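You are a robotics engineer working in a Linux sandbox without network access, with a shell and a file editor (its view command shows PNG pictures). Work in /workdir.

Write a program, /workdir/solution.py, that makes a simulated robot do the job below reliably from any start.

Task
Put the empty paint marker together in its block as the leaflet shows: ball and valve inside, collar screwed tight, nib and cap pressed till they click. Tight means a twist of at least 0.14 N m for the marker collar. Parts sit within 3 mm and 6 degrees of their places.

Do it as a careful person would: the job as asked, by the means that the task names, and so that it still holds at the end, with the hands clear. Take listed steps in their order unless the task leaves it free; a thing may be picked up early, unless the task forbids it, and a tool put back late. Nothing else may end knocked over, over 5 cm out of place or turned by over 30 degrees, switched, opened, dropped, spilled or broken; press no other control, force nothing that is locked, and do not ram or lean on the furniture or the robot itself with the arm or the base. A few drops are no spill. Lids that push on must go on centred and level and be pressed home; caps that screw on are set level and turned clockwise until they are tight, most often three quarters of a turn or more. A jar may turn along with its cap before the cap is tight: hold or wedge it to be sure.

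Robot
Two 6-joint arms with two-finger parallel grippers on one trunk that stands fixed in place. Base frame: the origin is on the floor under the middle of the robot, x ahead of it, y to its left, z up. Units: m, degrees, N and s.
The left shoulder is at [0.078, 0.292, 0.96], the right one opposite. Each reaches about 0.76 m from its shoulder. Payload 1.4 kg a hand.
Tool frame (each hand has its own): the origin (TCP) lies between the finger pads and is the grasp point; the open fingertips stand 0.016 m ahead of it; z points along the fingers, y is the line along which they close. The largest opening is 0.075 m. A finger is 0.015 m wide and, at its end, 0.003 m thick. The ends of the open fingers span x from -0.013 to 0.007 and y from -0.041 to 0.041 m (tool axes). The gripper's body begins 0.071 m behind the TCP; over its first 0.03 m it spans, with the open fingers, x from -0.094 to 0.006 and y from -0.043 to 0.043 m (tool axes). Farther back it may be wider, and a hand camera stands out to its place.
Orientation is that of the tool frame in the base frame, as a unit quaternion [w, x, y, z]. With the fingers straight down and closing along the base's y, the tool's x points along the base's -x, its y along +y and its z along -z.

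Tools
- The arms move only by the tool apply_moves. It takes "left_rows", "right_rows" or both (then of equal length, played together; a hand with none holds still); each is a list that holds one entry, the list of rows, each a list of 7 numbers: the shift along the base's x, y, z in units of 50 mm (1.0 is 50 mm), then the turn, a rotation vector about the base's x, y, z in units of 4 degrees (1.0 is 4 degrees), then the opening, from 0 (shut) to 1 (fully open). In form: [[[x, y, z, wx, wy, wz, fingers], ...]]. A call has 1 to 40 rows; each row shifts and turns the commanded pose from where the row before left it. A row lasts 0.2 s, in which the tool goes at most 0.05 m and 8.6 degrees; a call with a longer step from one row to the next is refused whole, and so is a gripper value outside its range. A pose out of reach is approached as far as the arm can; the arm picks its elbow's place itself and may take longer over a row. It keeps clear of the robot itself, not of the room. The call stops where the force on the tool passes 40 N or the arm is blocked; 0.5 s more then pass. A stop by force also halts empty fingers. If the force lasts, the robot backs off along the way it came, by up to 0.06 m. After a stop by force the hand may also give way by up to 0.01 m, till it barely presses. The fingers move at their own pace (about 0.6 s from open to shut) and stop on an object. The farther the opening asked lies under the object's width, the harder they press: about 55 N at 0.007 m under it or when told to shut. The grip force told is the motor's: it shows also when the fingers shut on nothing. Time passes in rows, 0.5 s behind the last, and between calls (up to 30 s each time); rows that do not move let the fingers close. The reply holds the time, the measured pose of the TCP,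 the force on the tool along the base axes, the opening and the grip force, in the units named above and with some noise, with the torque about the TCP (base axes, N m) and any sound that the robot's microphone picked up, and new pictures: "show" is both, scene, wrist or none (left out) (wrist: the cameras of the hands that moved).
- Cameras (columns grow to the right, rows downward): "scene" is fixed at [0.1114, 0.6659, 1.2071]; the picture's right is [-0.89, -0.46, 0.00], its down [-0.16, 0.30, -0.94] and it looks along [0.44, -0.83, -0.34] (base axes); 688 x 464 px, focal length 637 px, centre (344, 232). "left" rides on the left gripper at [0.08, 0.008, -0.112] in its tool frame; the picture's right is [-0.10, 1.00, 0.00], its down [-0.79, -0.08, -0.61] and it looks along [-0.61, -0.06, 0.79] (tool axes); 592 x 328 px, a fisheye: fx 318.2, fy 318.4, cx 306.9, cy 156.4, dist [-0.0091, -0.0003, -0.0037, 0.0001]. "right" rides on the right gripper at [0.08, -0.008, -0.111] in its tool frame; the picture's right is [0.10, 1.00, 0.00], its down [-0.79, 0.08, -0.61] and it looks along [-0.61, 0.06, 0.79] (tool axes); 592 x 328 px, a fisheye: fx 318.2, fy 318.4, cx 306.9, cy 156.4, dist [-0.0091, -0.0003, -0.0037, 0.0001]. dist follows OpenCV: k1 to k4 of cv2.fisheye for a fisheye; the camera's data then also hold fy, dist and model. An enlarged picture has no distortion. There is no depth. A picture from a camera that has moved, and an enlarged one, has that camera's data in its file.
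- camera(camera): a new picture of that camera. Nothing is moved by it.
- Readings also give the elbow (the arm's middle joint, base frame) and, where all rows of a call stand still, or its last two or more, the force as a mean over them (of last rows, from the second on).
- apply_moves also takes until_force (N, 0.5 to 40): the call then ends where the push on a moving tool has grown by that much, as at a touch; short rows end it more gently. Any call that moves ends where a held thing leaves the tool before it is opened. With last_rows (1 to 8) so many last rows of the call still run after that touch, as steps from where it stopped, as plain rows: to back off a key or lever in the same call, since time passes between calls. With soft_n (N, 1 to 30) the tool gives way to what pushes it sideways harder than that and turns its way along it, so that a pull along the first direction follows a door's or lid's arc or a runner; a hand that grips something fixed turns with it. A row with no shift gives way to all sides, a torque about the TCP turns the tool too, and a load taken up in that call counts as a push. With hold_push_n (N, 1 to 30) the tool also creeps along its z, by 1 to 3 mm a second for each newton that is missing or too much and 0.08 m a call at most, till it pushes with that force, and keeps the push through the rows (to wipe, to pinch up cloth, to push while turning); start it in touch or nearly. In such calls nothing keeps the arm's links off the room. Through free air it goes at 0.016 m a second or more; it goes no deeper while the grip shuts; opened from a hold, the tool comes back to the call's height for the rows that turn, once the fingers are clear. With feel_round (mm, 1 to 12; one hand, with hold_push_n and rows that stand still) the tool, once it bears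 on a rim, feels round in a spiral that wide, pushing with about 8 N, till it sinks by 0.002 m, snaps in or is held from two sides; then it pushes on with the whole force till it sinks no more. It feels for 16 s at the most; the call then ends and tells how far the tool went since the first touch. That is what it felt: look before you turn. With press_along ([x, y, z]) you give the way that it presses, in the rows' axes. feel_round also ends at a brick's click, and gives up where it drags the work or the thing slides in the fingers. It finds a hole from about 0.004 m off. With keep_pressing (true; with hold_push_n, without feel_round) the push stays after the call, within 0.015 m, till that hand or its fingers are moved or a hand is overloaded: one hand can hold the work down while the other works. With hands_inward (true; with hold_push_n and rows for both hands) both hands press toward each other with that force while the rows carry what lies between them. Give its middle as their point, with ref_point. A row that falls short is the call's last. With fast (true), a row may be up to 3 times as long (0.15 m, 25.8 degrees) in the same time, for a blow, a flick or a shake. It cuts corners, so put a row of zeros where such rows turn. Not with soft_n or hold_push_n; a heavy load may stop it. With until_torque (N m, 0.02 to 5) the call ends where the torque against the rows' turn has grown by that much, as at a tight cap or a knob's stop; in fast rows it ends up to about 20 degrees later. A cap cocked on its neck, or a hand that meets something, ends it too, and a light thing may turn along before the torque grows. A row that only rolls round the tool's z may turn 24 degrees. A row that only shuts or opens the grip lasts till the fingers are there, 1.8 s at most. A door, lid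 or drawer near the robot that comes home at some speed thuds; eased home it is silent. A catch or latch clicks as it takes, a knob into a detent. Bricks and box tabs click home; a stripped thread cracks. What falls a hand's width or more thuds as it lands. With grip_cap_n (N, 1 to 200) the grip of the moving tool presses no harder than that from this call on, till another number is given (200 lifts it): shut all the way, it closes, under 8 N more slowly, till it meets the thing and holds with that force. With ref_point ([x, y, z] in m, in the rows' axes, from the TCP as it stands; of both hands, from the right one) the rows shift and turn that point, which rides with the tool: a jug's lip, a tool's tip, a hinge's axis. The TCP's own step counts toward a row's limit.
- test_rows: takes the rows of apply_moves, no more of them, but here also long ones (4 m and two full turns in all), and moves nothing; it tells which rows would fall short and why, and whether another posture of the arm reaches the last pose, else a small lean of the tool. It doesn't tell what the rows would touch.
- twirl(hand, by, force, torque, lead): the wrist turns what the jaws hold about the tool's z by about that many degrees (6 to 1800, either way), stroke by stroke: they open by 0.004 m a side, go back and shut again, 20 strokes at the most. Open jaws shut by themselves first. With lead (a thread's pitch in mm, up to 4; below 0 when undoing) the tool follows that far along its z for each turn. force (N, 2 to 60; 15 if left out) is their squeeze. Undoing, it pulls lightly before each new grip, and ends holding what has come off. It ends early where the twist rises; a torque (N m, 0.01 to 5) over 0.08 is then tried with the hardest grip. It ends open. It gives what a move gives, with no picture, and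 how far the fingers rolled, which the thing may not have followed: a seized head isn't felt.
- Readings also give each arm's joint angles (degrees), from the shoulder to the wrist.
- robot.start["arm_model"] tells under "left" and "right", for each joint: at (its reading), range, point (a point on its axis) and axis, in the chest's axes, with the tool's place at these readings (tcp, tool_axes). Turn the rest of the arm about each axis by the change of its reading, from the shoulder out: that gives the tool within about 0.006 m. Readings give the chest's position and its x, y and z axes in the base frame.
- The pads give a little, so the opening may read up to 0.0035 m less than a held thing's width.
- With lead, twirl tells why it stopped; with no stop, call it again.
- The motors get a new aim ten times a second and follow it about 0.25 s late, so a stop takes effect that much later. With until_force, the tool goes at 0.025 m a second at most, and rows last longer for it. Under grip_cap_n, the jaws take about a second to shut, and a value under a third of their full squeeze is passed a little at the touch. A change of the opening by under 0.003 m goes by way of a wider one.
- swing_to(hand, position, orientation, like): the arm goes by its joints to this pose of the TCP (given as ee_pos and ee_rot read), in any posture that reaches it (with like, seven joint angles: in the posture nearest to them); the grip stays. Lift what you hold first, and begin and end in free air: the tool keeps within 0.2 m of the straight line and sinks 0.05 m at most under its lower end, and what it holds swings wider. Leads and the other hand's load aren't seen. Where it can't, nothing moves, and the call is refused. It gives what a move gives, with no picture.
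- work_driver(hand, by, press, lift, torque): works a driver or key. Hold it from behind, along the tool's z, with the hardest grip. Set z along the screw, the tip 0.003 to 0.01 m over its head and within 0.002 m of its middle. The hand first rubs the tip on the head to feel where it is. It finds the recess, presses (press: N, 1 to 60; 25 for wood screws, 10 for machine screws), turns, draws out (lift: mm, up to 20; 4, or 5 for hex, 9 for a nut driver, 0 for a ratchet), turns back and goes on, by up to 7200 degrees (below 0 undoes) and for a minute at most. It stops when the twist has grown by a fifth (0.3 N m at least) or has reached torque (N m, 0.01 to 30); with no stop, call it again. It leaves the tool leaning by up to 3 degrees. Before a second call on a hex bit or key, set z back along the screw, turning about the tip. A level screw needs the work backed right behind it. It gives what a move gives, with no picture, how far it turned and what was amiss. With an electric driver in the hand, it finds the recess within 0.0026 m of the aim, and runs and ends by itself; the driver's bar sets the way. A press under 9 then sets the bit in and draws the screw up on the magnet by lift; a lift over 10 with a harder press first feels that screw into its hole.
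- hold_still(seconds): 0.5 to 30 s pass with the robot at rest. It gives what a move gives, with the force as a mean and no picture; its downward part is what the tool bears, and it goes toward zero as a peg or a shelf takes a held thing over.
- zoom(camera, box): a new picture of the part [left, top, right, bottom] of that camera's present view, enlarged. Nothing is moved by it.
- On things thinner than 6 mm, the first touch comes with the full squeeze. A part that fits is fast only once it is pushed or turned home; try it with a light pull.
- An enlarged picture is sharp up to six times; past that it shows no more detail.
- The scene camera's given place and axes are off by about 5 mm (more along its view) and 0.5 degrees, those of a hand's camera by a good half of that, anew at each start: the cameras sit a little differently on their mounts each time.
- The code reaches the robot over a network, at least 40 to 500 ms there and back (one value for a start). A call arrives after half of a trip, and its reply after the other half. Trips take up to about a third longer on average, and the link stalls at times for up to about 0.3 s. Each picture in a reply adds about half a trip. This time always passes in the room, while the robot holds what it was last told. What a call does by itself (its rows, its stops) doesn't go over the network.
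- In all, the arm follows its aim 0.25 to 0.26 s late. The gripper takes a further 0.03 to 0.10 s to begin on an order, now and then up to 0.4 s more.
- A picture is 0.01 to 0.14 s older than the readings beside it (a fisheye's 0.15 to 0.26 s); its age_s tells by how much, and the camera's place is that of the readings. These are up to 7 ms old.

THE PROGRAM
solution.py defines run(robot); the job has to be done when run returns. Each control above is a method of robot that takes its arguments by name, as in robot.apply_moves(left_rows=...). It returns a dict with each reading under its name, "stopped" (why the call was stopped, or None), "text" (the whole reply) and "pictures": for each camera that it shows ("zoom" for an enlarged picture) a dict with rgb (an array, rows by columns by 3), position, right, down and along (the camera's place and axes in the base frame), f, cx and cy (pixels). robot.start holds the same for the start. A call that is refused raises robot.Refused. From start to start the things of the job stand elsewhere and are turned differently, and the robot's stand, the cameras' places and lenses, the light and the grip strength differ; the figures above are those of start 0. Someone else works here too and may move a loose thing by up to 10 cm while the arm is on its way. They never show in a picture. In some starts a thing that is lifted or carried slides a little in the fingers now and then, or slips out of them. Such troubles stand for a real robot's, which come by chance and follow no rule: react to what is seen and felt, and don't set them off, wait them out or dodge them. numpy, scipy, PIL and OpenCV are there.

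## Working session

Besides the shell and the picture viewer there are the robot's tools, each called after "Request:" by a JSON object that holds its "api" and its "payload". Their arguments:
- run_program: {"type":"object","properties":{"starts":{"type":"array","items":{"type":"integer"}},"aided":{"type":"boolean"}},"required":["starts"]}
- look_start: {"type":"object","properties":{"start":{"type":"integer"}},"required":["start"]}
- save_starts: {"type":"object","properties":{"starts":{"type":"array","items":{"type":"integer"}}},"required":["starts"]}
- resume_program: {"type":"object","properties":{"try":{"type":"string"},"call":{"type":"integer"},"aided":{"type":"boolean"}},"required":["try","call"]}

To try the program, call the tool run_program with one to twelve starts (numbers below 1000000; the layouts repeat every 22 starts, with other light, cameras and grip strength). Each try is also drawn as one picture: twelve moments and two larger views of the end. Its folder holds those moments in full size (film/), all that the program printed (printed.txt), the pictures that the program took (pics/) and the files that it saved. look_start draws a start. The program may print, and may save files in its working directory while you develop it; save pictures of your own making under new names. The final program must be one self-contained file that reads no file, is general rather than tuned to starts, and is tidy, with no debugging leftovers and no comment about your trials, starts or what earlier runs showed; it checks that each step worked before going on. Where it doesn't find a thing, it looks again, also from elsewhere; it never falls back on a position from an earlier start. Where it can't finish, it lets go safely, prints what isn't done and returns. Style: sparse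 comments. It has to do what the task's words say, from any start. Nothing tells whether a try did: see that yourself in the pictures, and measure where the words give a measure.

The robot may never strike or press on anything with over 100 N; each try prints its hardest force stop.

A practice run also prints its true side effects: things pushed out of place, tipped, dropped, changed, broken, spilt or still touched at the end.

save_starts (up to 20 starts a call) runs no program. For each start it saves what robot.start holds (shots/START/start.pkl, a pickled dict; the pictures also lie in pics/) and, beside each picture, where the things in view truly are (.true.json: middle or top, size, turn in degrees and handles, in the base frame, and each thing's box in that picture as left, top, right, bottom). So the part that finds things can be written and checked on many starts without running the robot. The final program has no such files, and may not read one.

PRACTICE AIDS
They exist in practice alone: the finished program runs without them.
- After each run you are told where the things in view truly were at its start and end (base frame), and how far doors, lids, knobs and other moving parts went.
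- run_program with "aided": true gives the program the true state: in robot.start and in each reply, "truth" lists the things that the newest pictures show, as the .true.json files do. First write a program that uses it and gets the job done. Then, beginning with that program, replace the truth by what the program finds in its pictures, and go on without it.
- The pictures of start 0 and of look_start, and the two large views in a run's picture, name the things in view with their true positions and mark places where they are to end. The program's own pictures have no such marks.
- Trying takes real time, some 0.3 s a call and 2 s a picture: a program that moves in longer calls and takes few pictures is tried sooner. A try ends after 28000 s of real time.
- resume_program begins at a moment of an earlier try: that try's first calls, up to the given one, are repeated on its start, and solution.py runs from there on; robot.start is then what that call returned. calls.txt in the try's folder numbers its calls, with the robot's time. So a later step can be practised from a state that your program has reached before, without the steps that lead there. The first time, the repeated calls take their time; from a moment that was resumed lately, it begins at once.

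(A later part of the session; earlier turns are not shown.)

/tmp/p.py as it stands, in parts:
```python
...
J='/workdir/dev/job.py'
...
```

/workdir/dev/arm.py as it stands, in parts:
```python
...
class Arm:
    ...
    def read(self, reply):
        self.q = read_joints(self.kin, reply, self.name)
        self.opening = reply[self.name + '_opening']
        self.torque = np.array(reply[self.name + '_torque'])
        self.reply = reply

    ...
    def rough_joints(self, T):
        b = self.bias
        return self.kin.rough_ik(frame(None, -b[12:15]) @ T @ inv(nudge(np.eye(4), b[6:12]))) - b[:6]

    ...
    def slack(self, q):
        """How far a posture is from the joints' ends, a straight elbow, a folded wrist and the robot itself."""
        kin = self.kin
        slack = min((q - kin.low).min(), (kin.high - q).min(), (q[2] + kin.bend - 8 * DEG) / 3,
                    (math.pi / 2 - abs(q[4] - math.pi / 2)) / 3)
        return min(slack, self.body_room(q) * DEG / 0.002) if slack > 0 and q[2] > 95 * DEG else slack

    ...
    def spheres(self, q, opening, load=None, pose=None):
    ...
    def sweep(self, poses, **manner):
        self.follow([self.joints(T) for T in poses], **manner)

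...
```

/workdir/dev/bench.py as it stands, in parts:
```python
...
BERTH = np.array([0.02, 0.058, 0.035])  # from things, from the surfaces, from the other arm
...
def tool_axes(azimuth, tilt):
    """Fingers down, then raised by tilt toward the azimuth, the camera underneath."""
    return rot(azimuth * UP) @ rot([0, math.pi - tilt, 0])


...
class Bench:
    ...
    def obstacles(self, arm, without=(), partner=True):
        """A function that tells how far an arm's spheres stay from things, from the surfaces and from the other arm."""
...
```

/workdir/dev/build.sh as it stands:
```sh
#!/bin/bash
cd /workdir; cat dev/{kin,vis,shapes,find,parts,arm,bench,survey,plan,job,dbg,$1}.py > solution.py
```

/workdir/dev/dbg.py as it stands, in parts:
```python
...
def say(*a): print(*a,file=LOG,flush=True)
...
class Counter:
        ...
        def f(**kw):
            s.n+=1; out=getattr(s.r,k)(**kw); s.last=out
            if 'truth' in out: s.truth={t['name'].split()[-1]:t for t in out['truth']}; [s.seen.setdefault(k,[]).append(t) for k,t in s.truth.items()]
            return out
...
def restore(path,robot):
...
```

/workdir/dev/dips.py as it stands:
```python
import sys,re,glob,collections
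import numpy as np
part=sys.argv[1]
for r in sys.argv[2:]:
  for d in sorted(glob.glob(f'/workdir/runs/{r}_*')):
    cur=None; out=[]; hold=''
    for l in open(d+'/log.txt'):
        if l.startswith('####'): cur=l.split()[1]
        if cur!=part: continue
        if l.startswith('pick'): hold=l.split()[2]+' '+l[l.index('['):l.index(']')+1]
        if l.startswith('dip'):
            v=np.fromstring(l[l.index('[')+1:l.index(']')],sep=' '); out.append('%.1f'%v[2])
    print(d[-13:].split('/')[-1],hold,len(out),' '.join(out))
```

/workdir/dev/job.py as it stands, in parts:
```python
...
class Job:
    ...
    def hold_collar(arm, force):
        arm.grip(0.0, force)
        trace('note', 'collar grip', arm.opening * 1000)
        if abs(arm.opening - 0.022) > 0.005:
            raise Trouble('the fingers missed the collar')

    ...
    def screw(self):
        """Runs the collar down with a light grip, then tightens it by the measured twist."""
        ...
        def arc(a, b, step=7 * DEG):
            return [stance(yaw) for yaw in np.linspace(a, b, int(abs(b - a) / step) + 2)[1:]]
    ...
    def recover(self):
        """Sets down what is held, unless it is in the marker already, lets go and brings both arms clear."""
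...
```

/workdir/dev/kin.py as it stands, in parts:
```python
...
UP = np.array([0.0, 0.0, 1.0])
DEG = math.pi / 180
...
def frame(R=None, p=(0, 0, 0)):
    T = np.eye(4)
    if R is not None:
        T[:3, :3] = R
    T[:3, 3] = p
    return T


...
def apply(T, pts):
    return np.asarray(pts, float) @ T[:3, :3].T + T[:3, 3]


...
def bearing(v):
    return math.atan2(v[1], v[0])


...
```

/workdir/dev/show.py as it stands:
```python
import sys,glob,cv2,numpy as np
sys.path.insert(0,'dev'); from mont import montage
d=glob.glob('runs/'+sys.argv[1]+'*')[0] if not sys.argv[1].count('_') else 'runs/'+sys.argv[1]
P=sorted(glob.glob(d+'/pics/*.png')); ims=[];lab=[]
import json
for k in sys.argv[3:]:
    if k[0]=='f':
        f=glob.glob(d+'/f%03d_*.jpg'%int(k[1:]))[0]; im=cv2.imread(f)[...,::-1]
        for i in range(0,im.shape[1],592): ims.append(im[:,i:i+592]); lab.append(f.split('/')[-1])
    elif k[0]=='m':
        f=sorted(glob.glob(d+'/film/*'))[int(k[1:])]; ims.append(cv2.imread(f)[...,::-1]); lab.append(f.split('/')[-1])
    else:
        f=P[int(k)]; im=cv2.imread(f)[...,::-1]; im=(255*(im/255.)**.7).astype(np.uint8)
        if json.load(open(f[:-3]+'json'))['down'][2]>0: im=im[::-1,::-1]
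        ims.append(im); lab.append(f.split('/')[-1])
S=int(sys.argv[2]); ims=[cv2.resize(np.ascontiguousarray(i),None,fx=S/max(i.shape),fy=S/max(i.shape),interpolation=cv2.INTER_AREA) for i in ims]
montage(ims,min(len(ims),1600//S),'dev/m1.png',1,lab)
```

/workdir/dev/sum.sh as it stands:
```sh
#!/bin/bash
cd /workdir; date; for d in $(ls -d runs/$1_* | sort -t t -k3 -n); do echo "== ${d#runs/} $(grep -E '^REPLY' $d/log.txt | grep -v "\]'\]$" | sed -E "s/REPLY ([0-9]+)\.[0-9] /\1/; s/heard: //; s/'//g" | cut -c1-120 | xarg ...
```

Request:
{"api": "run_program", "payload": {"starts": [30008,30009,30010,30011,30012,30013,30014,30015,30016,30017,30022,30029]}}

```text
start 30008: the program ran to its end; ended at 1038 s after 620 calls; force stops 0; side effects: none; picture: runs/049_start30008/film.png
truly, at the start (base frame, m): mixing ball middle [0.538, 0.167, 0.763], turned -108.0 degrees; marker valve middle [0.582, 0.169, 0.775], turned 52.0 degrees; marker collar middle [0.481, 0.163, 0.762], turned 114.0 degrees; felt nib middle [0.498, 0.032, 0.775], turned -74.0 degrees; jumbo marker cap middle [0.53, -0.098, 0.782], turned -72.0 degrees; empty marker barrel middle [0.56, 0.04, 0.81], turned -90.0 degrees; marker filling board middle [0.56, 0.04, 0.767], turned -90.0 degrees
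truly, at the end (base frame, m): marker valve middle [0.56, 0.039, 0.857], turned -48.0 degrees; marker collar middle [0.56, 0.039, 0.871], turned 99.0 degrees; felt nib middle [0.56, 0.039, 0.895], turned -81.0 degrees; jumbo marker cap middle [0.56, 0.039, 0.893], turned -64.0 degrees; empty marker barrel middle [0.56, 0.039, 0.81], turned -88.0 degrees

start 30009: the program ran to its end; ended at 932 s after 584 calls; force stops 0; side effects: none; picture: runs/049_start30009/film.png
truly, at the start (base frame, m): mixing ball middle [0.541, -0.152, 0.763], turned -167.0 degrees; marker valve middle [0.554, -0.002, 0.775], turned -96.0 degrees; marker collar middle [0.489, -0.114, 0.78], turned 100.0 degrees; felt nib middle [0.529, 0.082, 0.775], turned -86.0 degrees; jumbo marker cap middle [0.453, 0.168, 0.782], turned 101.0 degrees; empty marker barrel middle [0.51, 0.04, 0.81], turned -90.0 degrees; marker filling board middle [0.51, 0.04, 0.767], turned -90.0 degrees
truly, at the end (base frame, m): marker valve middle [0.51, 0.04, 0.857], turned -156.0 degrees; marker collar middle [0.51, 0.04, 0.871], turned 114.0 degrees; felt nib middle [0.51, 0.04, 0.895], turned -67.0 degrees; jumbo marker cap middle [0.51, 0.04, 0.893], turned 97.0 degrees; empty marker barrel middle [0.51, 0.04, 0.81], turned -91.0 degrees

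start 30010: the program ran to its end; ended at 1030 s after 639 calls; force stops 0; side effects: none; picture: runs/049_start30010/film.png
truly, at the start (base frame, m): mixing ball middle [0.52, -0.199, 0.763], turned -63.0 degrees; marker valve middle [0.546, 0.131, 0.775], turned -43.0 degrees; marker collar middle [0.674, -0.161, 0.753], turned -87.0 degrees; felt nib middle [0.475, 0.096, 0.757], turned -178.0 degrees; jumbo marker cap middle [0.503, 0.179, 0.782], turned -72.0 degrees
truly, at the end (base frame, m): mixing ball middle [0.555, -0.009, 0.766], turned -65.0 degrees; marker valve middle [0.56, -0.011, 0.857], turned -90.0 degrees; marker collar middle [0.559, -0.01, 0.871], turned -106.0 degrees; felt nib middle [0.559, -0.01, 0.895], turned -106.0 degrees; jumbo marker cap middle [0.559, -0.01, 0.893], turned -86.0 degrees

start 30011: the program ran to its end; ended at 1017 s after 569 calls; force stops 0; side effects: none; picture: runs/049_start30011/film.png
truly, at the start (base frame, m): mixing ball middle [0.547, 0.012, 0.763], turned 156.0 degrees; marker valve middle [0.413, 0.103, 0.775], turned -155.0 degrees; marker collar middle [0.52, -0.049, 0.78], turned -79.0 degrees; felt nib middle [0.427, -0.023, 0.747], turned -179.0 degrees; jumbo marker cap middle [0.472, 0.115, 0.782], turned -59.0 degrees; empty marker barrel middle [0.438, 0.071, 0.81], turned -45.0 degrees; marker filling board middle [0.438, 0.071, 0.767], turned -45.0 degrees; paint marker leaflet middle [0.605, 0.197, 0.873], turned -42.0 degrees
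truly, at the end (base frame, m): mixing ball middle [0.441, 0.067, 0.766], turned 56.0 degrees; marker valve middle [0.438, 0.07, 0.857], turned -139.0 degrees; marker collar middle [0.438, 0.071, 0.871], turned -67.0 degrees; felt nib middle [0.438, 0.071, 0.895], turned -68.0 degrees; jumbo marker cap middle [0.438, 0.071, 0.893], turned -38.0 degrees; paint marker leaflet middle [0.605, 0.197, 0.873], turned -42.0 degrees; empty marker barrel middle [0.438, 0.071, 0.81], turned -48.0 degrees; marker filling board middle [0.438, 0.071, 0.767], turned -45.0 degrees

start 30012: the program ran to its end; ended at 1036 s after 613 calls; force stops 0; side effects: none; picture: runs/049_start30012/film.png
truly, at the start (base frame, m): mixing ball middle [0.602, 0.24, 0.763], turned 14.0 degrees; marker valve middle [0.503, 0.086, 0.775], turned -130.0 degrees; marker collar middle [0.454, 0.164, 0.753], turned 99.0 degrees; felt nib middle [0.456, -0.006, 0.757], turned 130.0 degrees; jumbo marker cap middle [0.528, 0.223, 0.782], turned 150.0 degrees; empty marker barrel middle [0.56, 0.09, 0.81], turned -90.0 degrees; marker filling board middle [0.56, 0.09, 0.767], turned -90.0 degrees
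truly, at the end (base frame, m): mixing ball middle [0.558, 0.089, 0.766], turned 56.0 degrees; marker valve middle [0.558, 0.087, 0.857], turned -111.0 degrees; marker collar middle [0.557, 0.087, 0.871], turned -19.0 degrees; felt nib middle [0.557, 0.087, 0.895], turned 161.0 degrees; jumbo marker cap middle [0.557, 0.087, 0.893], turned 161.0 degrees; empty marker barrel middle [0.557, 0.087, 0.81], turned -81.0 degrees; marker filling board middle [0.558, 0.087, 0.767], turned -90.0 degrees; paint marker leaflet middle [0.753, 0.229, 0.873], turned -88.0 degrees

start 30013: the program ran to its end; ended at 1016 s after 572 calls; force stops 0; side effects: none; picture: runs/049_start30013/film.png
truly, at the start (base frame, m): mixing ball middle [0.366, -0.187, 0.763], turned -40.0 degrees; marker valve middle [0.34, -0.057, 0.757], turned -34.0 degrees; marker collar middle [0.496, -0.177, 0.753], turned 29.0 degrees; felt nib middle [0.407, 0.024, 0.745], turned -135.0 degrees; jumbo marker cap middle [0.623, -0.032, 0.753], turned -138.0 degrees; empty marker barrel middle [0.424, -0.085, 0.81], turned -135.0 degrees; marker filling board middle [0.424, -0.085, 0.767], turned -135.0 degrees; paint marker leaflet middle [0.664, -0.201, 0.873], turned -130.0 degrees
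truly, at the end (base frame, m): mixing ball middle [0.424, -0.09, 0.766], turned -42.0 degrees; marker valve middle [0.425, -0.085, 0.857], turned -17.0 degrees; marker collar middle [0.424, -0.085, 0.871], turned 107.0 degrees; felt nib middle [0.424, -0.085, 0.895], turned 107.0 degrees; jumbo marker cap middle [0.424, -0.085, 0.893], turned 17.0 degrees; empty marker barrel middle [0.424, -0.085, 0.81], turned -136.0 degrees; paint marker leaflet middle [0.664, -0.201, 0.873], turned -130.0 degrees; marker filling board middle [0.424, -0.085, 0.767], turned -135.0 degrees

start 30014: the program ran to its end; ended at 1070 s after 599 calls; force stops 0; side effects: none; picture: runs/049_start30014/film.png
truly, at the start (base frame, m): mixing ball middle [0.445, 0.005, 0.763], turned 29.0 degrees; marker valve middle [0.456, -0.054, 0.757], turned -157.0 degrees; marker collar middle [0.544, -0.069, 0.78], turned 20.0 degrees; felt nib middle [0.37, 0.016, 0.757], turned -54.0 degrees; jumbo marker cap middle [0.363, 0.067, 0.782], turned 52.0 degrees; empty marker barrel middle [0.438, 0.071, 0.81], turned -45.0 degrees; marker filling board middle [0.438, 0.071, 0.767], turned -45.0 degrees; paint marker leaflet middle [0.523, 0.307, 0.873], turned -34.0 degrees
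truly, at the end (base frame, m): marker valve middle [0.438, 0.072, 0.857], turned -144.0 degrees; marker collar middle [0.438, 0.072, 0.871], turned 4.0 degrees; felt nib middle [0.438, 0.072, 0.895], turned 4.0 degrees; jumbo marker cap middle [0.438, 0.072, 0.893], turned 105.0 degrees; paint marker leaflet middle [0.523, 0.307, 0.873], turned -34.0 degrees; empty marker barrel middle [0.438, 0.072, 0.81], turned -47.0 degrees; marker filling board middle [0.438, 0.072, 0.767], turned -45.0 degrees

start 30015: the program ran to its end; ended at 1036 s after 704 calls; force stops 0; side effects: none; picture: runs/049_start30015/film.png
truly, at the start (base frame, m): mixing ball middle [0.613, 0.117, 0.763], turned -166.0 degrees; marker valve middle [0.53, 0.067, 0.775], turned 54.0 degrees; marker collar middle [0.515, -0.253, 0.78], turned -168.0 degrees; felt nib middle [0.471, -0.091, 0.757], turned -169.0 degrees; jumbo marker cap middle [0.514, -0.189, 0.782], turned 21.0 degrees
truly, at the end (base frame, m): marker valve middle [0.563, -0.069, 0.857], turned 23.0 degrees; marker collar middle [0.563, -0.069, 0.871], turned -152.0 degrees; felt nib middle [0.563, -0.069, 0.895], turned -152.0 degrees; jumbo marker cap middle [0.563, -0.069, 0.893], turned 30.0 degrees; empty marker barrel middle [0.563, -0.069, 0.81], turned -97.0 degrees

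start 30016: the program ran to its end; ended at 1051 s after 571 calls; force stops 0; side effects: none; picture: runs/049_start30016/film.png
truly, at the start (base frame, m): marker valve middle [0.465, 0.044, 0.775], turned -134.0 degrees; marker collar middle [0.663, -0.058, 0.753], turned -117.0 degrees; felt nib middle [0.392, 0.093, 0.775], turned -17.0 degrees; jumbo marker cap middle [0.511, -0.075, 0.782], turned 5.0 degrees; empty marker barrel middle [0.438, 0.071, 0.81], turned -45.0 degrees; marker filling board middle [0.438, 0.071, 0.767], turned -45.0 degrees; paint marker leaflet middle [0.595, 0.27, 0.873], turned -56.0 degrees
truly, at the end (base frame, m): marker valve middle [0.438, 0.069, 0.857], turned 149.0 degrees; marker collar middle [0.438, 0.069, 0.871], turned 173.0 degrees; felt nib middle [0.438, 0.069, 0.895], turned -7.0 degrees; jumbo marker cap middle [0.438, 0.069, 0.893], turned 23.0 degrees; paint marker leaflet middle [0.595, 0.27, 0.873], turned -56.0 degrees; empty marker barrel middle [0.438, 0.069, 0.81], turned -48.0 degrees; marker filling board middle [0.438, 0.069, 0.767], turned -45.0 degrees

start 30017: the program ran to its end; ended at 1142 s after 632 calls; force stops 0; side effects: none; picture: runs/049_start30017/film.png
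truly, at the start (base frame, m): mixing ball middle [0.575, -0.012, 0.763], turned -111.0 degrees; marker valve middle [0.485, -0.148, 0.748], turned -161.0 degrees; marker collar middle [0.426, 0.084, 0.753], turned -126.0 degrees; felt nib middle [0.355, -0.02, 0.757], turned 90.0 degrees; jumbo marker cap middle [0.231, -0.113, 0.754], turned 40.0 degrees; empty marker barrel middle [0.424, -0.085, 0.81], turned -135.0 degrees; marker filling board middle [0.424, -0.085, 0.767], turned -135.0 degrees; paint marker leaflet middle [0.572, -0.354, 0.873], turned -132.0 degrees
truly, at the end (base frame, m): marker valve middle [0.424, -0.085, 0.857], turned -34.0 degrees; marker collar middle [0.424, -0.085, 0.871], turned 30.0 degrees; felt nib middle [0.424, -0.085, 0.895], turned 29.0 degrees; jumbo marker cap middle [0.424, -0.085, 0.893], turned -15.0 degrees; paint marker leaflet middle [0.572, -0.354, 0.873], turned -132.0 degrees; empty marker barrel middle [0.424, -0.085, 0.81], turned -138.0 degrees; marker filling board middle [0.424, -0.085, 0.767], turned -135.0 degrees

start 30022: the program ran to its end; ended at 915 s after 555 calls; force stops 0; side effects: none; picture: runs/049_start30022/film.png
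truly, at the start (base frame, m): mixing ball middle [0.48, 0.033, 0.763], turned 110.0 degrees; marker valve middle [0.457, 0.097, 0.775], turned -41.0 degrees; marker collar middle [0.604, -0.093, 0.78], turned -16.0 degrees; felt nib middle [0.461, -0.044, 0.757], turned -79.0 degrees; jumbo marker cap middle [0.494, 0.199, 0.764], turned -18.0 degrees; empty marker barrel middle [0.509, 0.071, 0.81], turned -45.0 degrees; marker filling board middle [0.509, 0.071, 0.767], turned -45.0 degrees
truly, at the end (base frame, m): marker valve middle [0.509, 0.07, 0.857], turned -45.0 degrees; marker collar middle [0.509, 0.071, 0.871], turned 12.0 degrees; felt nib middle [0.509, 0.071, 0.895], turned 12.0 degrees; jumbo marker cap middle [0.509, 0.071, 0.893], turned -52.0 degrees; empty marker barrel middle [0.509, 0.071, 0.81], turned -46.0 degrees; marker filling board middle [0.509, 0.071, 0.767], turned -45.0 degrees; paint marker leaflet middle [0.752, 0.236, 0.873], turned -41.0 degrees

start 30029: the program ran to its end; ended at 1103 s after 614 calls; force stops 0; side effects: none; picture: runs/049_start30029/film.png
truly, at the start (base frame, m): mixing ball middle [0.419, 0.172, 0.763], turned 164.0 degrees; marker valve middle [0.513, -0.071, 0.775], turned -15.0 degrees; marker collar middle [0.628, 0.017, 0.753], turned 135.0 degrees; felt nib middle [0.436, -0.091, 0.757], turned 59.0 degrees; jumbo marker cap middle [0.422, -0.057, 0.753], turned 139.0 degrees; empty marker barrel middle [0.438, 0.071, 0.81], turned -45.0 degrees; marker filling board middle [0.438, 0.071, 0.767], turned -45.0 degrees; paint marker leaflet middle [0.634, 0.17, 0.873], turned -41.0 degrees
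truly, at the end (base frame, m): marker valve middle [0.437, 0.07, 0.857], turned -1.0 degrees; marker collar middle [0.437, 0.07, 0.871], turned 93.0 degrees; felt nib middle [0.437, 0.07, 0.895], turned 92.0 degrees; jumbo marker cap middle [0.437, 0.07, 0.893], turned -162.0 degrees; empty marker barrel middle [0.437, 0.07, 0.81], turned -44.0 degrees; paint marker leaflet middle [0.634, 0.17, 0.873], turned -41.0 degrees; marker filling board middle [0.438, 0.07, 0.767], turned -45.0 degrees
```

```bash
cd /workdir && dev/sum.sh 049 | cut -c1-170; for p in valve collar nib cap; do python dev/dips.py $p 049 | sed -E 's/.*\] //' | awk '{printf "%s ", $1} END {print ""}'; done
```

```text
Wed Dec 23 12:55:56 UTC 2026
== 049_start30008 167[thud] 888[snap] 1025[snap] DONE True
== 049_start30009 229[thud] 786[snap] 919[snap] DONE True
== 049_start30010 160[thud] 883[snap] 1017[snap] DONE True
== 049_start30011 168[thud] 868[snap] 1004[snap] DONE True
== 049_start30012 167[thud] 883[snap] 1023[snap] DONE True
== 049_start30013 147[thud] 789[snap] 1005[snap] DONE True
== 049_start30014 213[thud] 921[snap] 1056[snap] DONE True
== 049_start30015 147[thud] 905[snap] 1024[snap] DONE True
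== 049_start30016 203[thud] 912[snap] 1038[snap] DONE True
== 049_start30017 185[thud] 915[snap] 1129[snap] DONE True
== 049_start30022 173[thud] 764[snap] 903[snap] DONE True
== 049_start30029 189[thud] 901[snap] 1090[snap] DONE True
1 1 3 2 1 1 1 1 1 1 4 1 
1 1 3 2 1 1 1 1 1 1 1 1 
1 1 1 1 1 1 1 1 1 1 1 1 
1 1 1 1 1 1 1 1 1 1 1 1 
```

```bash
cd /workdir && cat dev/tw.sh; for d in runs/049_*; do echo "${d#runs/049_start}: $(sed -n '/CHECKPOINT 2scr1/,/#### nib/p' $d/log.txt | grep -E '^(twist [-0-9]|collar grip|seated)' | awk '/^twist/{printf "%.2f/%.2f ", $2,-$3} /^collar/{printf "| "} /^seated/{printf "h=%.1f",$3}' | tail -c 190)"; done
```

```text
#!/bin/bash
cd /workdir; for d in runs/$1_*; do echo "${d#runs/$1_}: $(grep -E "^(twist -?[0-9]|twist cost|seated collar|followed|end |idle)" $d/log.txt | awk '/^twist cost/{printf "COST%.1f ",$3; next} /^twist/{printf "%.0f/%.0f ",$2*100,-$3*100} /^seated/{printf "<%.1f> ",$3} /^followed/{printf "[%.1f] ",$2} /^end/{if($2>.12)printf "e%.2f ",$2}' | tail -c ${2:-420})"; done
30008: 00/0.03 0.02/0.01 0.02/0.04 0.02/0.04 0.01/0.03 -0.03/0.03 0.01/0.05 -0.03/-0.01 -0.01/0.01 0.01/0.02 0.09/0.10 | 0.14/0.19 0.17/0.18 0.19/0.21 0.20/0.24 0.24/0.23 0.24/0.24 0.30/0.35 h=-0.1
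30009: | -0.04/-0.00 -0.05/0.01 -0.04/0.04 -0.05/0.06 -0.03/-0.00 -0.01/0.01 -0.02/0.02 -0.02/0.07 0.03/0.02 -0.03/0.04 0.00/0.03 0.04/0.07 0.15/0.15 0.13/0.22 0.20/0.21 | 0.22/0.26 0.30/0.35 h=0.0
30010: 05 -0.02/0.02 -0.04/0.03 -0.05/0.05 -0.02/0.08 -0.03/-0.00 | -0.01/0.04 -0.05/0.04 -0.04/0.05 0.03/0.05 0.04/0.08 0.15/0.14 0.12/0.17 0.18/0.20 0.17/0.25 0.22/0.25 0.22/0.25 0.32/0.38 h=-0.3
30011: 0.03 -0.01/0.06 | 0.04/0.01 0.00/0.04 -0.00/-0.00 -0.01/0.04 0.04/0.06 -0.02/0.04 0.01/0.02 -0.02/-0.00 0.04/0.04 0.03/0.01 0.09/0.13 0.13/0.21 0.18/0.20 0.19/0.26 0.23/0.27 0.34/0.36 h=-0.3
30012: 05 | 0.01/0.05 0.02/0.06 -0.04/0.05 -0.04/0.07 -0.00/0.05 -0.01/0.06 | 0.00/0.10 -0.00/0.05 0.00/0.05 0.00/0.07 0.06/0.11 0.12/0.11 | 0.20/0.22 0.20/0.26 0.21/0.25 0.25/0.26 0.46/0.39 h=-0.2
30013: 04/0.05 | -0.05/0.02 0.00/-0.00 0.05/0.03 0.04/0.03 -0.02/0.03 0.01/0.04 -0.01/0.05 0.01/0.04 0.03/0.07 0.11/0.17 0.12/0.19 0.17/0.20 0.19/0.22 0.23/0.25 0.23/0.23 0.22/0.21 0.29/0.31 h=-0.3
30014: /0.07 0.01/0.04 | -0.01/-0.04 0.02/0.02 0.01/0.06 0.02/0.03 0.04/0.08 0.05/0.02 0.01/0.04 -0.00/0.04 -0.01/0.03 0.08/0.05 0.04/0.12 0.09/0.14 0.19/0.22 0.22/0.25 0.25/0.25 | 0.45/0.46 h=-0.3
30015: 5 -0.01/0.06 -0.00/0.05 | 0.06/0.09 0.02/0.05 -0.02/0.05 -0.04/0.08 0.02/0.10 | 0.02/0.07 -0.01/0.04 -0.03/0.06 0.03/0.12 0.12/0.17 | 0.23/0.18 0.23/0.26 0.24/0.27 0.20/0.30 0.32/0.32 h=-0.3
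30016: .01 -0.02/0.03 | -0.02/0.06 -0.01/0.03 0.03/0.07 0.00/0.04 0.00/0.06 -0.02/0.06 0.04/0.07 -0.02/0.01 -0.01/0.09 0.09/0.08 0.16/0.10 0.16/0.22 0.20/0.20 0.23/0.26 0.26/0.26 | 0.41/0.50 h=-0.3
30017: -0.01 0.04/-0.01 | -0.04/0.02 0.00/0.02 0.01/0.03 -0.01/0.01 -0.03/0.05 0.00/0.01 -0.01/-0.03 0.01/0.01 0.04/0.05 0.13/0.13 0.18/0.18 0.20/0.18 0.22/0.26 0.22/0.23 0.22/0.26 0.42/0.42 h=-0.3
30022: 2 -0.06/0.04 | 0.07/0.03 0.00/0.01 -0.03/0.02 0.00/0.01 -0.02/0.03 -0.01/0.03 -0.02/0.03 -0.07/0.03 -0.00/-0.00 0.03/0.06 0.03/0.11 0.10/0.14 0.09/0.12 0.17/0.22 0.24/0.25 | 0.49/0.48 h=-0.2
30029: -0.01 0.00/-0.01 -0.06/0.02 | 0.00/0.06 0.01/0.01 0.00/0.04 0.01/-0.00 0.03/0.04 0.02/0.03 0.03/0.05 -0.03/0.04 0.00/0.04 0.04/0.10 0.18/0.19 0.17/0.21 | 0.22/0.24 0.23/0.27 0.32/0.31 h=-0.3
```

```bash
cd /workdir && grep "CHECKPOINT 2scr1" runs/049_start30022/log.txt && cat > dev/e19.py <<'EOF'
import glob
class Stop(Exception): pass
K=[0]
def tighten(self, arm, arc, yaw, last, idle):
    self.hold_collar(arm, 42 if K[0]<1 else 200)
    twist=0
    while yaw > last + 2 * DEG:
        step = min((8 if twist < 0.1 else 3) * DEG, yaw - last)
        arm.sweep(arc(yaw, yaw - step, 4.1 * DEG), rest=False)
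        yaw -= step
        twist = arm.torque[2] - np.interp(yaw, *np.transpose(idle or [(0, 0.1)]))
        if twist>.1: say('TW %.2f %.2f'%(twist, arm.mate.torque[2]),arm.heard)
        if twist>.28: K[0]+=1
        if K[0]>22: raise Stop
    return False
def run(robot):
    robot=Counter(robot); J=restore('/workdir/runs/049_start30022/ck_2scr1.pkl',robot)
    Job.tighten=tighten
    try: J.screw()
    except (Stop,Trouble) as e: say('TW end',e)
    J.recover()
EOF
dev/build.sh e19
```

```text
CHECKPOINT 2scr1 235
```

Request:
{"api": "resume_program", "payload": {"try": "049_start30022", "call": 235, "aided": true}}

```text
start 30022: the program ran to its end; ended at 663 s after 154 calls; force stops 0; side effects: none; picture: runs/050_start30022/film.png
truly, at the start (base frame, m): mixing ball middle [0.48, 0.033, 0.763], turned 110.0 degrees; marker valve middle [0.457, 0.097, 0.775], turned -41.0 degrees; marker collar middle [0.604, -0.093, 0.78], turned -16.0 degrees; felt nib middle [0.461, -0.044, 0.757], turned -79.0 degrees; jumbo marker cap middle [0.494, 0.199, 0.764], turned -18.0 degrees; empty marker barrel middle [0.509, 0.071, 0.81], turned -45.0 degrees; marker filling board middle [0.509, 0.071, 0.767], turned -45.0 degrees
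truly, at the end (base frame, m): marker valve middle [0.508, 0.071, 0.857], turned -47.0 degrees; marker collar middle [0.508, 0.071, 0.871], turned 10.0 degrees; felt nib middle [0.461, -0.044, 0.757], turned -79.0 degrees; jumbo marker cap middle [0.494, 0.199, 0.764], turned -18.0 degrees; empty marker barrel middle [0.508, 0.071, 0.81], turned -48.0 degrees; marker filling board middle [0.509, 0.071, 0.767], turned -45.0 degrees; paint marker leaflet middle [0.752, 0.236, 0.873], turned -41.0 degrees
```

```bash
cd /workdir && grep -E "^TW|^collar grip|REPLY" runs/050_start30022/log.txt | tail -42 | cut -c1-100 | xargs -d'\n'
```

```text
collar grip 21.3 collar grip 20.6 collar grip 21.0 collar grip 21.3 collar grip 21.0 collar grip 21.0 collar grip 20.6 collar grip 21.0 collar grip 20.6 collar grip 19.900000000000002 TW 0.16 -0.19  TW 0.20 -0.24  TW 0.24 -0.24  collar grip 19.900000000000002 TW 0.20 -0.26  TW 0.52 -0.51  TW 0.52 -0.51  TW 0.53 -0.55  TW 0.36 -0.35  TW 0.35 -0.40  TW 0.35 -0.36  TW 0.26 -0.34  TW 0.40 -0.39  TW 0.46 -0.48  TW 0.50 -0.50  TW 0.53 -0.55  TW 0.59 -0.59  TW 0.48 -0.57  TW 0.43 -0.50  TW 0.45 -0.46  TW 0.37 -0.40  TW 0.31 -0.30  TW 0.18 -0.26  TW 0.29 -0.32  TW 0.38 -0.37  TW 0.45 -0.49  TW 0.61 -0.58  TW 0.59 -0.59  TW 0.54 -0.55  TW 0.50 -0.51  TW end 
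```

```bash
cd /workdir && cat > dev/margins.py <<'EOF'
import glob,collections,re,sys,numpy as np
D=collections.defaultdict(list)
def arr(s): return np.fromstring(s.replace(',',' '),sep=' ')
for r in sys.argv[1:]:
  for d in sorted(glob.glob(f'/workdir/runs/{r}_*')):
    n=d.split('start')[1]
    if n=='1004': continue
    for l in open(d+'/log.txt'):
        w=l.split(); B=re.findall(r'\[([^\[\]]*)\]',l)
        if w[0] in('peek','slot','barrel'): D[w[0]].append((float(w[1]),n))
        if w[0]=='leaflet' and float(w[2])>.65: D[w[0]].append((float(w[2]),n))
        if w[0]=='review': D['review '+w[1]].append((float(w[2]),n))
        if w[0]=='inspect':
            v=arr(B[0]) if B[0] else [0,0]; D['insp score '+w[1]].append((v[0],n)); D['insp sup '+w[1]].append((v[1],n))
            if len(B)>1: D['insp lead '+w[1]].append((v[0]-arr(B[1])[0],n))
        if w[0]=='fit' and w[2]=='recheck': D['recheck'].append((float(w[-2]),n))
        elif w[0]=='fit': s,c=arr(B[1]),arr(B[2]); D['fit '+w[2]].append((s@c/(c.sum()+10),n))
for k,v in sorted(D.items()): print(k,len(v),' '.join('%.2f(%s)'%x for x in sorted(v)[:5]))
EOF
python dev/margins.py 043 044 049
```

```text
barrel 47 0.67(1011) 0.71(1008) 0.72(1005) 0.73(1006) 0.73(1005)
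fit ball 70 0.55(1009) 0.56(1008) 0.57(30016) 0.59(30015) 0.60(1005)
fit cap 189 0.55(1011) 0.55(1011) 0.56(1011) 0.57(1011) 0.62(1001)
fit collar 658 0.56(1011) 0.56(1011) 0.56(1011) 0.57(1011) 0.57(1011)
fit nib 195 0.48(1011) 0.48(1011) 0.54(71) 0.55(69) 0.57(1005)
fit valve 115 0.54(1011) 0.55(30008) 0.55(30017) 0.56(1011) 0.56(30017)
insp lead cap 40 0.02(30017) 0.06(1010) 0.08(1010) 0.09(30013) 0.10(1009)
insp lead collar 24 0.24(1005) 0.25(1005) 0.25(30014) 0.44(30029) 0.49(1011)
insp lead nib 7 0.07(30011) 0.12(69) 0.14(1002) 0.15(30011) 0.16(30013)
insp lead valve 5 0.50(1006) 0.54(60) 0.54(66) 0.55(61) 0.58(30008)
insp score ball 36 0.00(30009) 1.32(1008) 1.34(30014) 1.37(1000) 1.37(1002)
insp score cap 40 0.69(1009) 1.70(30017) 1.70(66) 1.71(1010) 1.72(30008)
insp score collar 48 0.00(67) 0.70(1005) 0.85(1005) 0.87(30014) 0.89(1005)
insp score nib 39 1.62(30009) 1.65(30017) 1.66(61) 1.67(1002) 1.67(1005)
insp score valve 37 1.38(61) 1.39(30017) 1.41(30016) 1.47(1006) 1.49(71)
insp sup ball 36 0.00(30009) 0.58(30014) 0.59(1010) 0.61(1002) 0.62(1008)
insp sup cap 40 0.21(1009) 0.73(30017) 0.74(1010) 0.75(66) 0.76(1005)
insp sup collar 48 0.00(67) 0.36(1005) 0.43(30014) 0.53(1005) 0.55(1005)
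insp sup nib 39 0.71(30011) 0.72(69) 0.74(30017) 0.75(1005) 0.76(1002)
insp sup valve 37 0.67(1005) 0.68(61) 0.70(61) 0.72(30017) 0.75(1006)
leaflet 35 0.66(1011) 0.76(30016) 0.76(30010) 0.77(29) 0.78(60)
peek 31 0.80(67) 0.81(30012) 0.82(69) 0.82(30011) 0.83(1007)
recheck 388 0.52(30014) 0.53(65) 0.58(72) 0.59(30013) 0.59(61)
review cap 190 0.25(29) 0.42(1009) 0.42(1009) 0.46(1009) 0.46(1009)
review collar 66 0.21(60) 0.61(1011) 0.75(30013) 0.75(30012) 0.75(30013)
review nib 153 0.58(30010) 0.58(30010) 0.69(1002) 0.69(1002) 0.70(69)
review valve 33 0.09(1005) 0.18(1011) 0.18(66) 0.26(30008) 0.74(30017)
slot 35 0.72(1006) 0.74(1005) 0.84(71) 0.85(30008) 0.88(30015)
```

```bash
cd /workdir && grep -L "^peek" runs/04[349]_*/log.txt | xargs; grep -E "^(inspect collar|detected|cost|pick collar)" runs/044_start1005/log.txt | sed 's/np.float64//g; s/array//g' | cut -c1-250; echo; grep -E "^(inspect collar|detected)" runs/049_start30014/log.txt | sed 's/np.float64//g; s/array//g' | cut -c1-250; echo; grep -hE "^inspect cap" runs/04[3489]_*/log.txt | sed 's/array//g' | awk '$3==3' | cut -c1-100
```

```text
runs/043_start29/log.txt runs/043_start68/log.txt runs/049_start30010/log.txt runs/049_start30015/log.txt
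detected [('cap', (1.82), ([ 519.7 , -295.6 ,  750.97]), 0), ('nib', (1.77), ([462.77,   6.12, 754.5 ]), 1), ('valve', (1.62), ([578.11, 139.67, 772.7 ]), 1), ('ball', (1.47), ([546.44,  98.28, 760.6 ]), 1), ('collar', (1.14), ([455.41, -83.2 , 749.9
cost 3.249792725614757
detected [('cap', (1.77), ([ 519.85, -295.46,  750.91]), 0), ('nib', (1.64), ([462.75,   6.54, 754.46]), 1), ('valve', (1.62), ([527.68, 122.53, 764.04]), 0), ('collar', (1.18), ([455.19, -82.8 , 749.99]), 0)]
cost 4.9918015364950294
inspect collar 3 [([ 0.85,  0.53, -0.08]), ([0.61, 0.35, 0.08])]
detected [('nib', (1.72), ([461.65,   5.48, 754.32]), 1), ('cap', (1.59), ([ 519.58, -296.46,  750.92]), 0), ('collar', (0.96), ([455.09, -83.28, 750.02]), 0)]
inspect collar 3 [([ 0.7 ,  0.36, -0.19])]
detected [('cap', (1.77), ([ 519.21, -296.58,  750.98]), 0), ('nib', (1.75), ([462.51,   6.1 , 754.31]), 1), ('collar', (0.66), ([455.24, -83.27, 749.85]), 0)]
inspect collar 3 [([ 0.89,  0.55, -0.08]), ([0.64, 0.33, 0.07])]
cost 4.090640964679487
pick collar right [ 0.71  0.   -0.71  0.04] (0.022599999995933904, 0.0385999999959339, ([-0.03,  0.  ,  0.06]))
cost 1.3721192682160361
cost 2.0849743688009146

detected [('cap', (1.86), ([365.76,  66.61, 778.39]), 1), ('nib', (1.76), ([373.21,  15.73, 753.44]), 1), ('collar', (1.72), ([548.52, -68.35, 776.66]), 1), ('valve', (1.63), ([459.88, -54.3 , 753.75]), 1), ('ball', (1.34), ([447.54,   2.54, 759.46])
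inspect collar 2 [([0.87, 0.43, 1.  ]), ([ 0.62,  0.2 , -0.15]), ([ 0.61,  0.22, -0.13])]
detected [('cap', (1.88), ([366.24,  66.42, 778.31]), 1), ('collar', (1.7), ([521.28,  -1.24, 776.92]), 1), ('nib', (1.57), ([373.56,  15.18, 753.42]), 1)]
inspect collar 2 [([1.73, 0.81, 1.  ])]

inspect cap 3 [([ 1.84,  0.87, -0.01]), ([1.55, 0.58, 0.05])]
inspect cap 3 [([ 1.82,  0.85, -0.01]), ([1.51, 0.55, 0.06])]
inspect cap 3 [([ 1.74,  0.79, -0.  ]), ([1.64, 0.7 , 0.03])]
inspect cap 3 [([ 1.75,  0.79, -0.  ]), ([1.64, 0.68, 0.01])]
inspect cap 3 [([ 1.83,  0.86, -0.01]), ([1.6 , 0.63, 0.06])]
inspect cap 3 [([ 1.73,  0.76, -0.  ]), ([1.56, 0.59, 0.  ])]
inspect cap 3 [([ 1.86,  0.9 , -0.01]), ([1.52, 0.56, 0.05])]
inspect cap 3 [([ 0.69,  0.21, -0.16]), ([0.59, 0.16, 0.1 ])]
inspect cap 3 [([ 1.71,  0.74, -0.  ]), ([1.65, 0.69, 0.02])]
inspect cap 3 [([ 1.73,  0.77, -0.01]), ([1.65, 0.69, 0.04])]
inspect cap 3 [([ 1.82,  0.85, -0.  ]), ([1.56, 0.6 , 0.08])]
inspect cap 3 [([1.68, 0.71, 0.02]), ([1.62, 0.65, 0.04])]
inspect cap 3 [([ 1.72,  0.77, -0.01]), ([1.65, 0.71, 0.06])]
inspect cap 3 [([ 1.74,  0.78, -0.01]), ([1.61, 0.65, 0.06])]
inspect cap 3 [([ 1.72,  0.77, -0.  ]), ([1.64, 0.69, 0.01])]
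inspect cap 3 [([ 1.73,  0.77, -0.  ]), ([1.62, 0.66, 0.01])]
inspect cap 3 [([ 1.83,  0.86, -0.01]), ([1.5 , 0.53, 0.08])]
inspect cap 3 [([1.73, 0.77, 0.  ]), ([1.69, 0.72, 0.06])]
inspect cap 3 [([1.71, 0.75, 0.  ]), ([1.68, 0.71, 0.05])]
inspect cap 3 [([ 1.85,  0.89, -0.01]), ([1.52, 0.56, 0.06])]
inspect cap 3 [([ 1.74,  0.78, -0.  ]), ([1.65, 0.69, 0.02])]
inspect cap 3 [([ 1.75,  0.79, -0.  ]), ([1.64, 0.68, 0.01])]
inspect cap 3 [([ 1.75,  0.78, -0.  ]), ([1.55, 0.58, 0.04])]
inspect cap 3 [([ 1.7 ,  0.73, -0.01]), ([1.68, 0.71, 0.06])]
inspect cap 3 [([ 1.83,  0.87, -0.01]), ([1.56, 0.59, 0.07])]
```

```bash
cd /workdir && cat dev/t5.py | head -20; cat > dev/t25.py <<'EOF'
exec(open('/workdir/dev/t5.py').read())
for n in ('049_start30010','049_start30015','043_start29','043_start68','049_start30008'):
    J=restore(f'/workdir/runs/{n}/ck_1ins1.pkl',None); b=J.bench
    target=apply(b.barrel,.008*UP)
    for arm in b.arms:
        cl=b.obstacles(arm,(),False)
        for aimd in (14,22,30,38):
            best=[]
            for turn,d in itertools.product(np.arange(-120,121,15)*DEG,(.25,.29,.34)):
                aim=aimd*DEG; R=tool_axes(bearing(target-arm.kin.point[0])+turn,-aim)
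                T=frame(R,target-R@(arm.mount[:3,3]+d*np.array([-math.sin(aim),0,math.cos(aim)])))
                q=arm.rough_joints(T); s=arm.slack(q)/DEG
                if s>0: best.append((round(min(s/5,*(cl(arm.spheres(q,0.))/BERTH)),2),round(s,1),int(turn/DEG),d))
            print(n,arm.name,aimd,[tuple(map(float,x)) for x in sorted(best)[-2:]])
            break
EOF
cd /tmp && python /workdir/dev/t25.py
```

```text
import sys,os;sys.path.insert(0,'/workdir/dev'); os.makedirs('/tmp/w',exist_ok=True); os.chdir('/tmp/w')
import dv;globals().update(dv.load(*os.environ.get('LIB','kin vis shapes find parts arm bench survey plan job dbg').split()))
dv.say=print
def survey(s):
    b,views,seen=restore(glob.glob(f'/workdir/runs/02[45]_start{s}/ck_survey.pkl')[0],None)
    for v in views: v.soft=cv2.GaussianBlur(v.rgb.astype(np.float32),(0,0),0.8)
    B=(seen.get('board') or seen['barrel'])[0]; W=b.board@inv(level(*B['centre'][:2],.758,B['yaw']*DEG)); tr={}
    for p in PARTS:
        if p.name in seen:
            t=seen[p.name][-1]; tr[p]=dict(c=apply(W,t['centre']),tilt=t['tilt'],yaw=t['yaw']*DEG+bearing(W[:,0]),moved=t['centre']!=seen[p.name][0]['centre'])
    return b,views,tr
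def close(s):
    b,out,seen=restore(glob.glob(f'/workdir/runs/026_start{s}/ck_close.pkl')[0],None)
    for v in sum(out.values(),[]): v.soft=cv2.GaussianBlur(v.rgb.astype(np.float32),(0,0),0.8); v.tints=tints(v,b.board,b.bodies([BOARD,*PARTS]))
    B=(seen.get('board') or seen['barrel'])[0]; W=b.board@inv(level(*B['centre'][:2],.758,B['yaw']*DEG)); tr={}
    for p in PARTS:
        if p.name in seen:
            t=seen[p.name][-1]; tr[p]=dict(c=apply(W,t['centre']),tilt=t['tilt'],yaw=t['yaw']*DEG+bearing(W[:,0]),raw=t)
    return b,out,tr
049_start30010 left 14 []
049_start30010 right 14 []
049_start30015 left 14 []
049_start30015 right 14 [(0.92, 4.6, 119.0, 0.25)]
043_start29 left 14 []
043_start29 right 14 [(0.4, 2.0, -119.0, 0.25), (0.95, 4.8, 119.0, 0.25)]
043_start68 left 14 []
043_start68 right 14 [(0.14, 0.7, 119.0, 0.25)]
049_start30008 left 14 [(0.21, 1.0, -119.0, 0.29), (1.03, 7.3, -119.0, 0.25)]
049_start30008 right 14 []
```

```bash
cd /workdir && sed -i 's/for aimd in (14,22,30,38)/for aimd in (21,24)/; /^            break/d; s/(.25,.29,.34)/(.25,.27,.29,.34)/; s/            print(n,arm.name,aimd/            best and print(n,arm.name,aimd/' dev/t25.py && python dev/t25.py; rm -f dev/m1.png; grep -n "inspect collar" -B3 runs/044_start1005/log.txt | head; grep -n CHECKPOINT runs/044_start1005/log.txt; sed -n 150,175p runs/044_start1005/calls.txt | cut -c1-70 | xargs -d'\n' | cut -c1-1500
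```

```text
049_start30010 right 21 [(0.23, 1.2, 119.0, 0.27), (0.72, 4.2, 119.0, 0.25)]
049_start30010 right 24 [(0.41, 5.4, 119.0, 0.25), (0.64, 3.2, 119.0, 0.27)]
049_start30015 right 21 [(0.89, 7.2, 119.0, 0.25), (1.03, 5.3, 119.0, 0.27)]
049_start30015 right 24 [(0.84, 4.2, 119.0, 0.29), (1.03, 6.5, 119.0, 0.27)]
043_start29 right 21 [(0.72, 7.3, 119.0, 0.25), (1.03, 5.5, 119.0, 0.27)]
043_start29 right 24 [(0.92, 4.6, -119.0, 0.27), (1.03, 6.6, 119.0, 0.27)]
043_start68 right 21 [(0.47, 2.4, 119.0, 0.27), (0.73, 5.0, 119.0, 0.25)]
043_start68 right 24 [(0.39, 6.1, 119.0, 0.25), (0.82, 4.1, 119.0, 0.27)]
049_start30008 left 21 [(1.03, 5.9, -119.0, 0.29), (1.03, 7.9, -119.0, 0.27)]
049_start30008 left 24 [(1.03, 7.1, -119.0, 0.29), (1.03, 8.9, -119.0, 0.27)]
65-review nib 0.8095941479890354
66-review collar 0.7602319182030424
67-reg right [0.48] [173.] [ 0.85 -0.09  0.72 -5.06 -1.26  1.78]
68:inspect collar 3 [array([ 0.85,  0.53, -0.08]), array([0.61, 0.35, 0.08])]
69-detected [('nib', np.float64(1.72), array([461.65,   5.48, 754.32]), 1), ('cap', np.float64(1.59), array([ 519.58, -296.46,  750.92]), 0), ('collar', np.float64(0.96), array([455.09, -83.28, 750.02]), 0)]
70-barrel 0.7186765883415891
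71-reg right [0.51] [173.] [ 0.58  0.43  0.84 -2.94 -5.36  4.07]
72:inspect collar 3 [array([ 0.7 ,  0.36, -0.19])]
--
75-detected [('cap', np.float64(1.77), array([ 519.21, -296.58,  750.98]), 0), ('nib', np.float64(1.75), array([462.51,   6.1 , 754.31]), 1), ('collar', np.float64(0.66), array([455.24, -83.27, 749.85]), 0)]
2:CHECKPOINT 0ins1 0
29:CHECKPOINT 1ins1 101
62:CHECKPOINT 2ins1 192
107:CHECKPOINT 2scr1 390
201:CHECKPOINT 3ins1 558
242:CHECKPOINT 3pre1 674
254:CHECKPOINT 4ins1 697
287:CHECKPOINT 4pre1 762
150 256.9 s zoom 151 260.2 s apply_moves 152 260.3 s zoom 153 260.5 s zoom 154 265.1 s apply_moves 155 265.2 s zoom 156 265.3 s zoom 157 267.9 s apply_moves 158 268.0 s zoom 159 268.2 s zoom 160 270.6 s apply_moves 161 272.0 s apply_moves 162 274.5 s apply_moves 163 275.5 s apply_moves 164 277.7 s apply_moves 165 280.1 s apply_moves 166 286.8 s apply_moves 167 292.0 s apply_moves 168 294.0 s apply_moves 169 294.1 s zoom 170 294.2 s zoom 171 294.4 s zoom 172 294.6 s zoom 173 294.7 s zoom 174 299.0 s apply_moves 175 300.4 s apply_moves
```

```bash
cd /workdir && sed -n 193,215p runs/044_start1005/calls.txt | xargs; n=$(head -200 runs/044_start1005/calls.txt | grep -cE "zoom|camera"); echo $n; ls runs/044_start1005/pics/*.png | sed -n "$((n+1)),$((n+12))p" | xargs -n1 basename | xargs; python dev/show.py 044_start1005 400 $((n+1)) $((n+2)) $((n+3)) $((n+4)) $((n+5)) $((n+6)) $((n+7)) $((n+8))
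```

```text
193 319.9 s apply_moves 194 324.8 s apply_moves 195 324.9 s zoom 196 325.0 s zoom 197 325.2 s zoom 198 325.4 s zoom 199 325.6 s zoom 200 330.7 s apply_moves 201 330.8 s zoom 202 331.0 s zoom 203 336.5 s apply_moves 204 336.6 s zoom 205 336.7 s zoom 206 342.1 s apply_moves 207 342.2 s zoom 208 342.4 s zoom 209 348.3 s apply_moves 210 352.0 s apply_moves 211 352.0 s zoom 212 352.2 s zoom 213 352.4 s zoom 214 355.9 s apply_moves 215 356.0 s zoom
119
228_zoom.png 229_zoom.png 230_zoom.png 232_zoom.png 233_zoom.png 235_zoom.png 236_zoom.png 239_zoom.png 240_zoom.png 243_zoom.png 244_zoom.png 245_zoom.png
```

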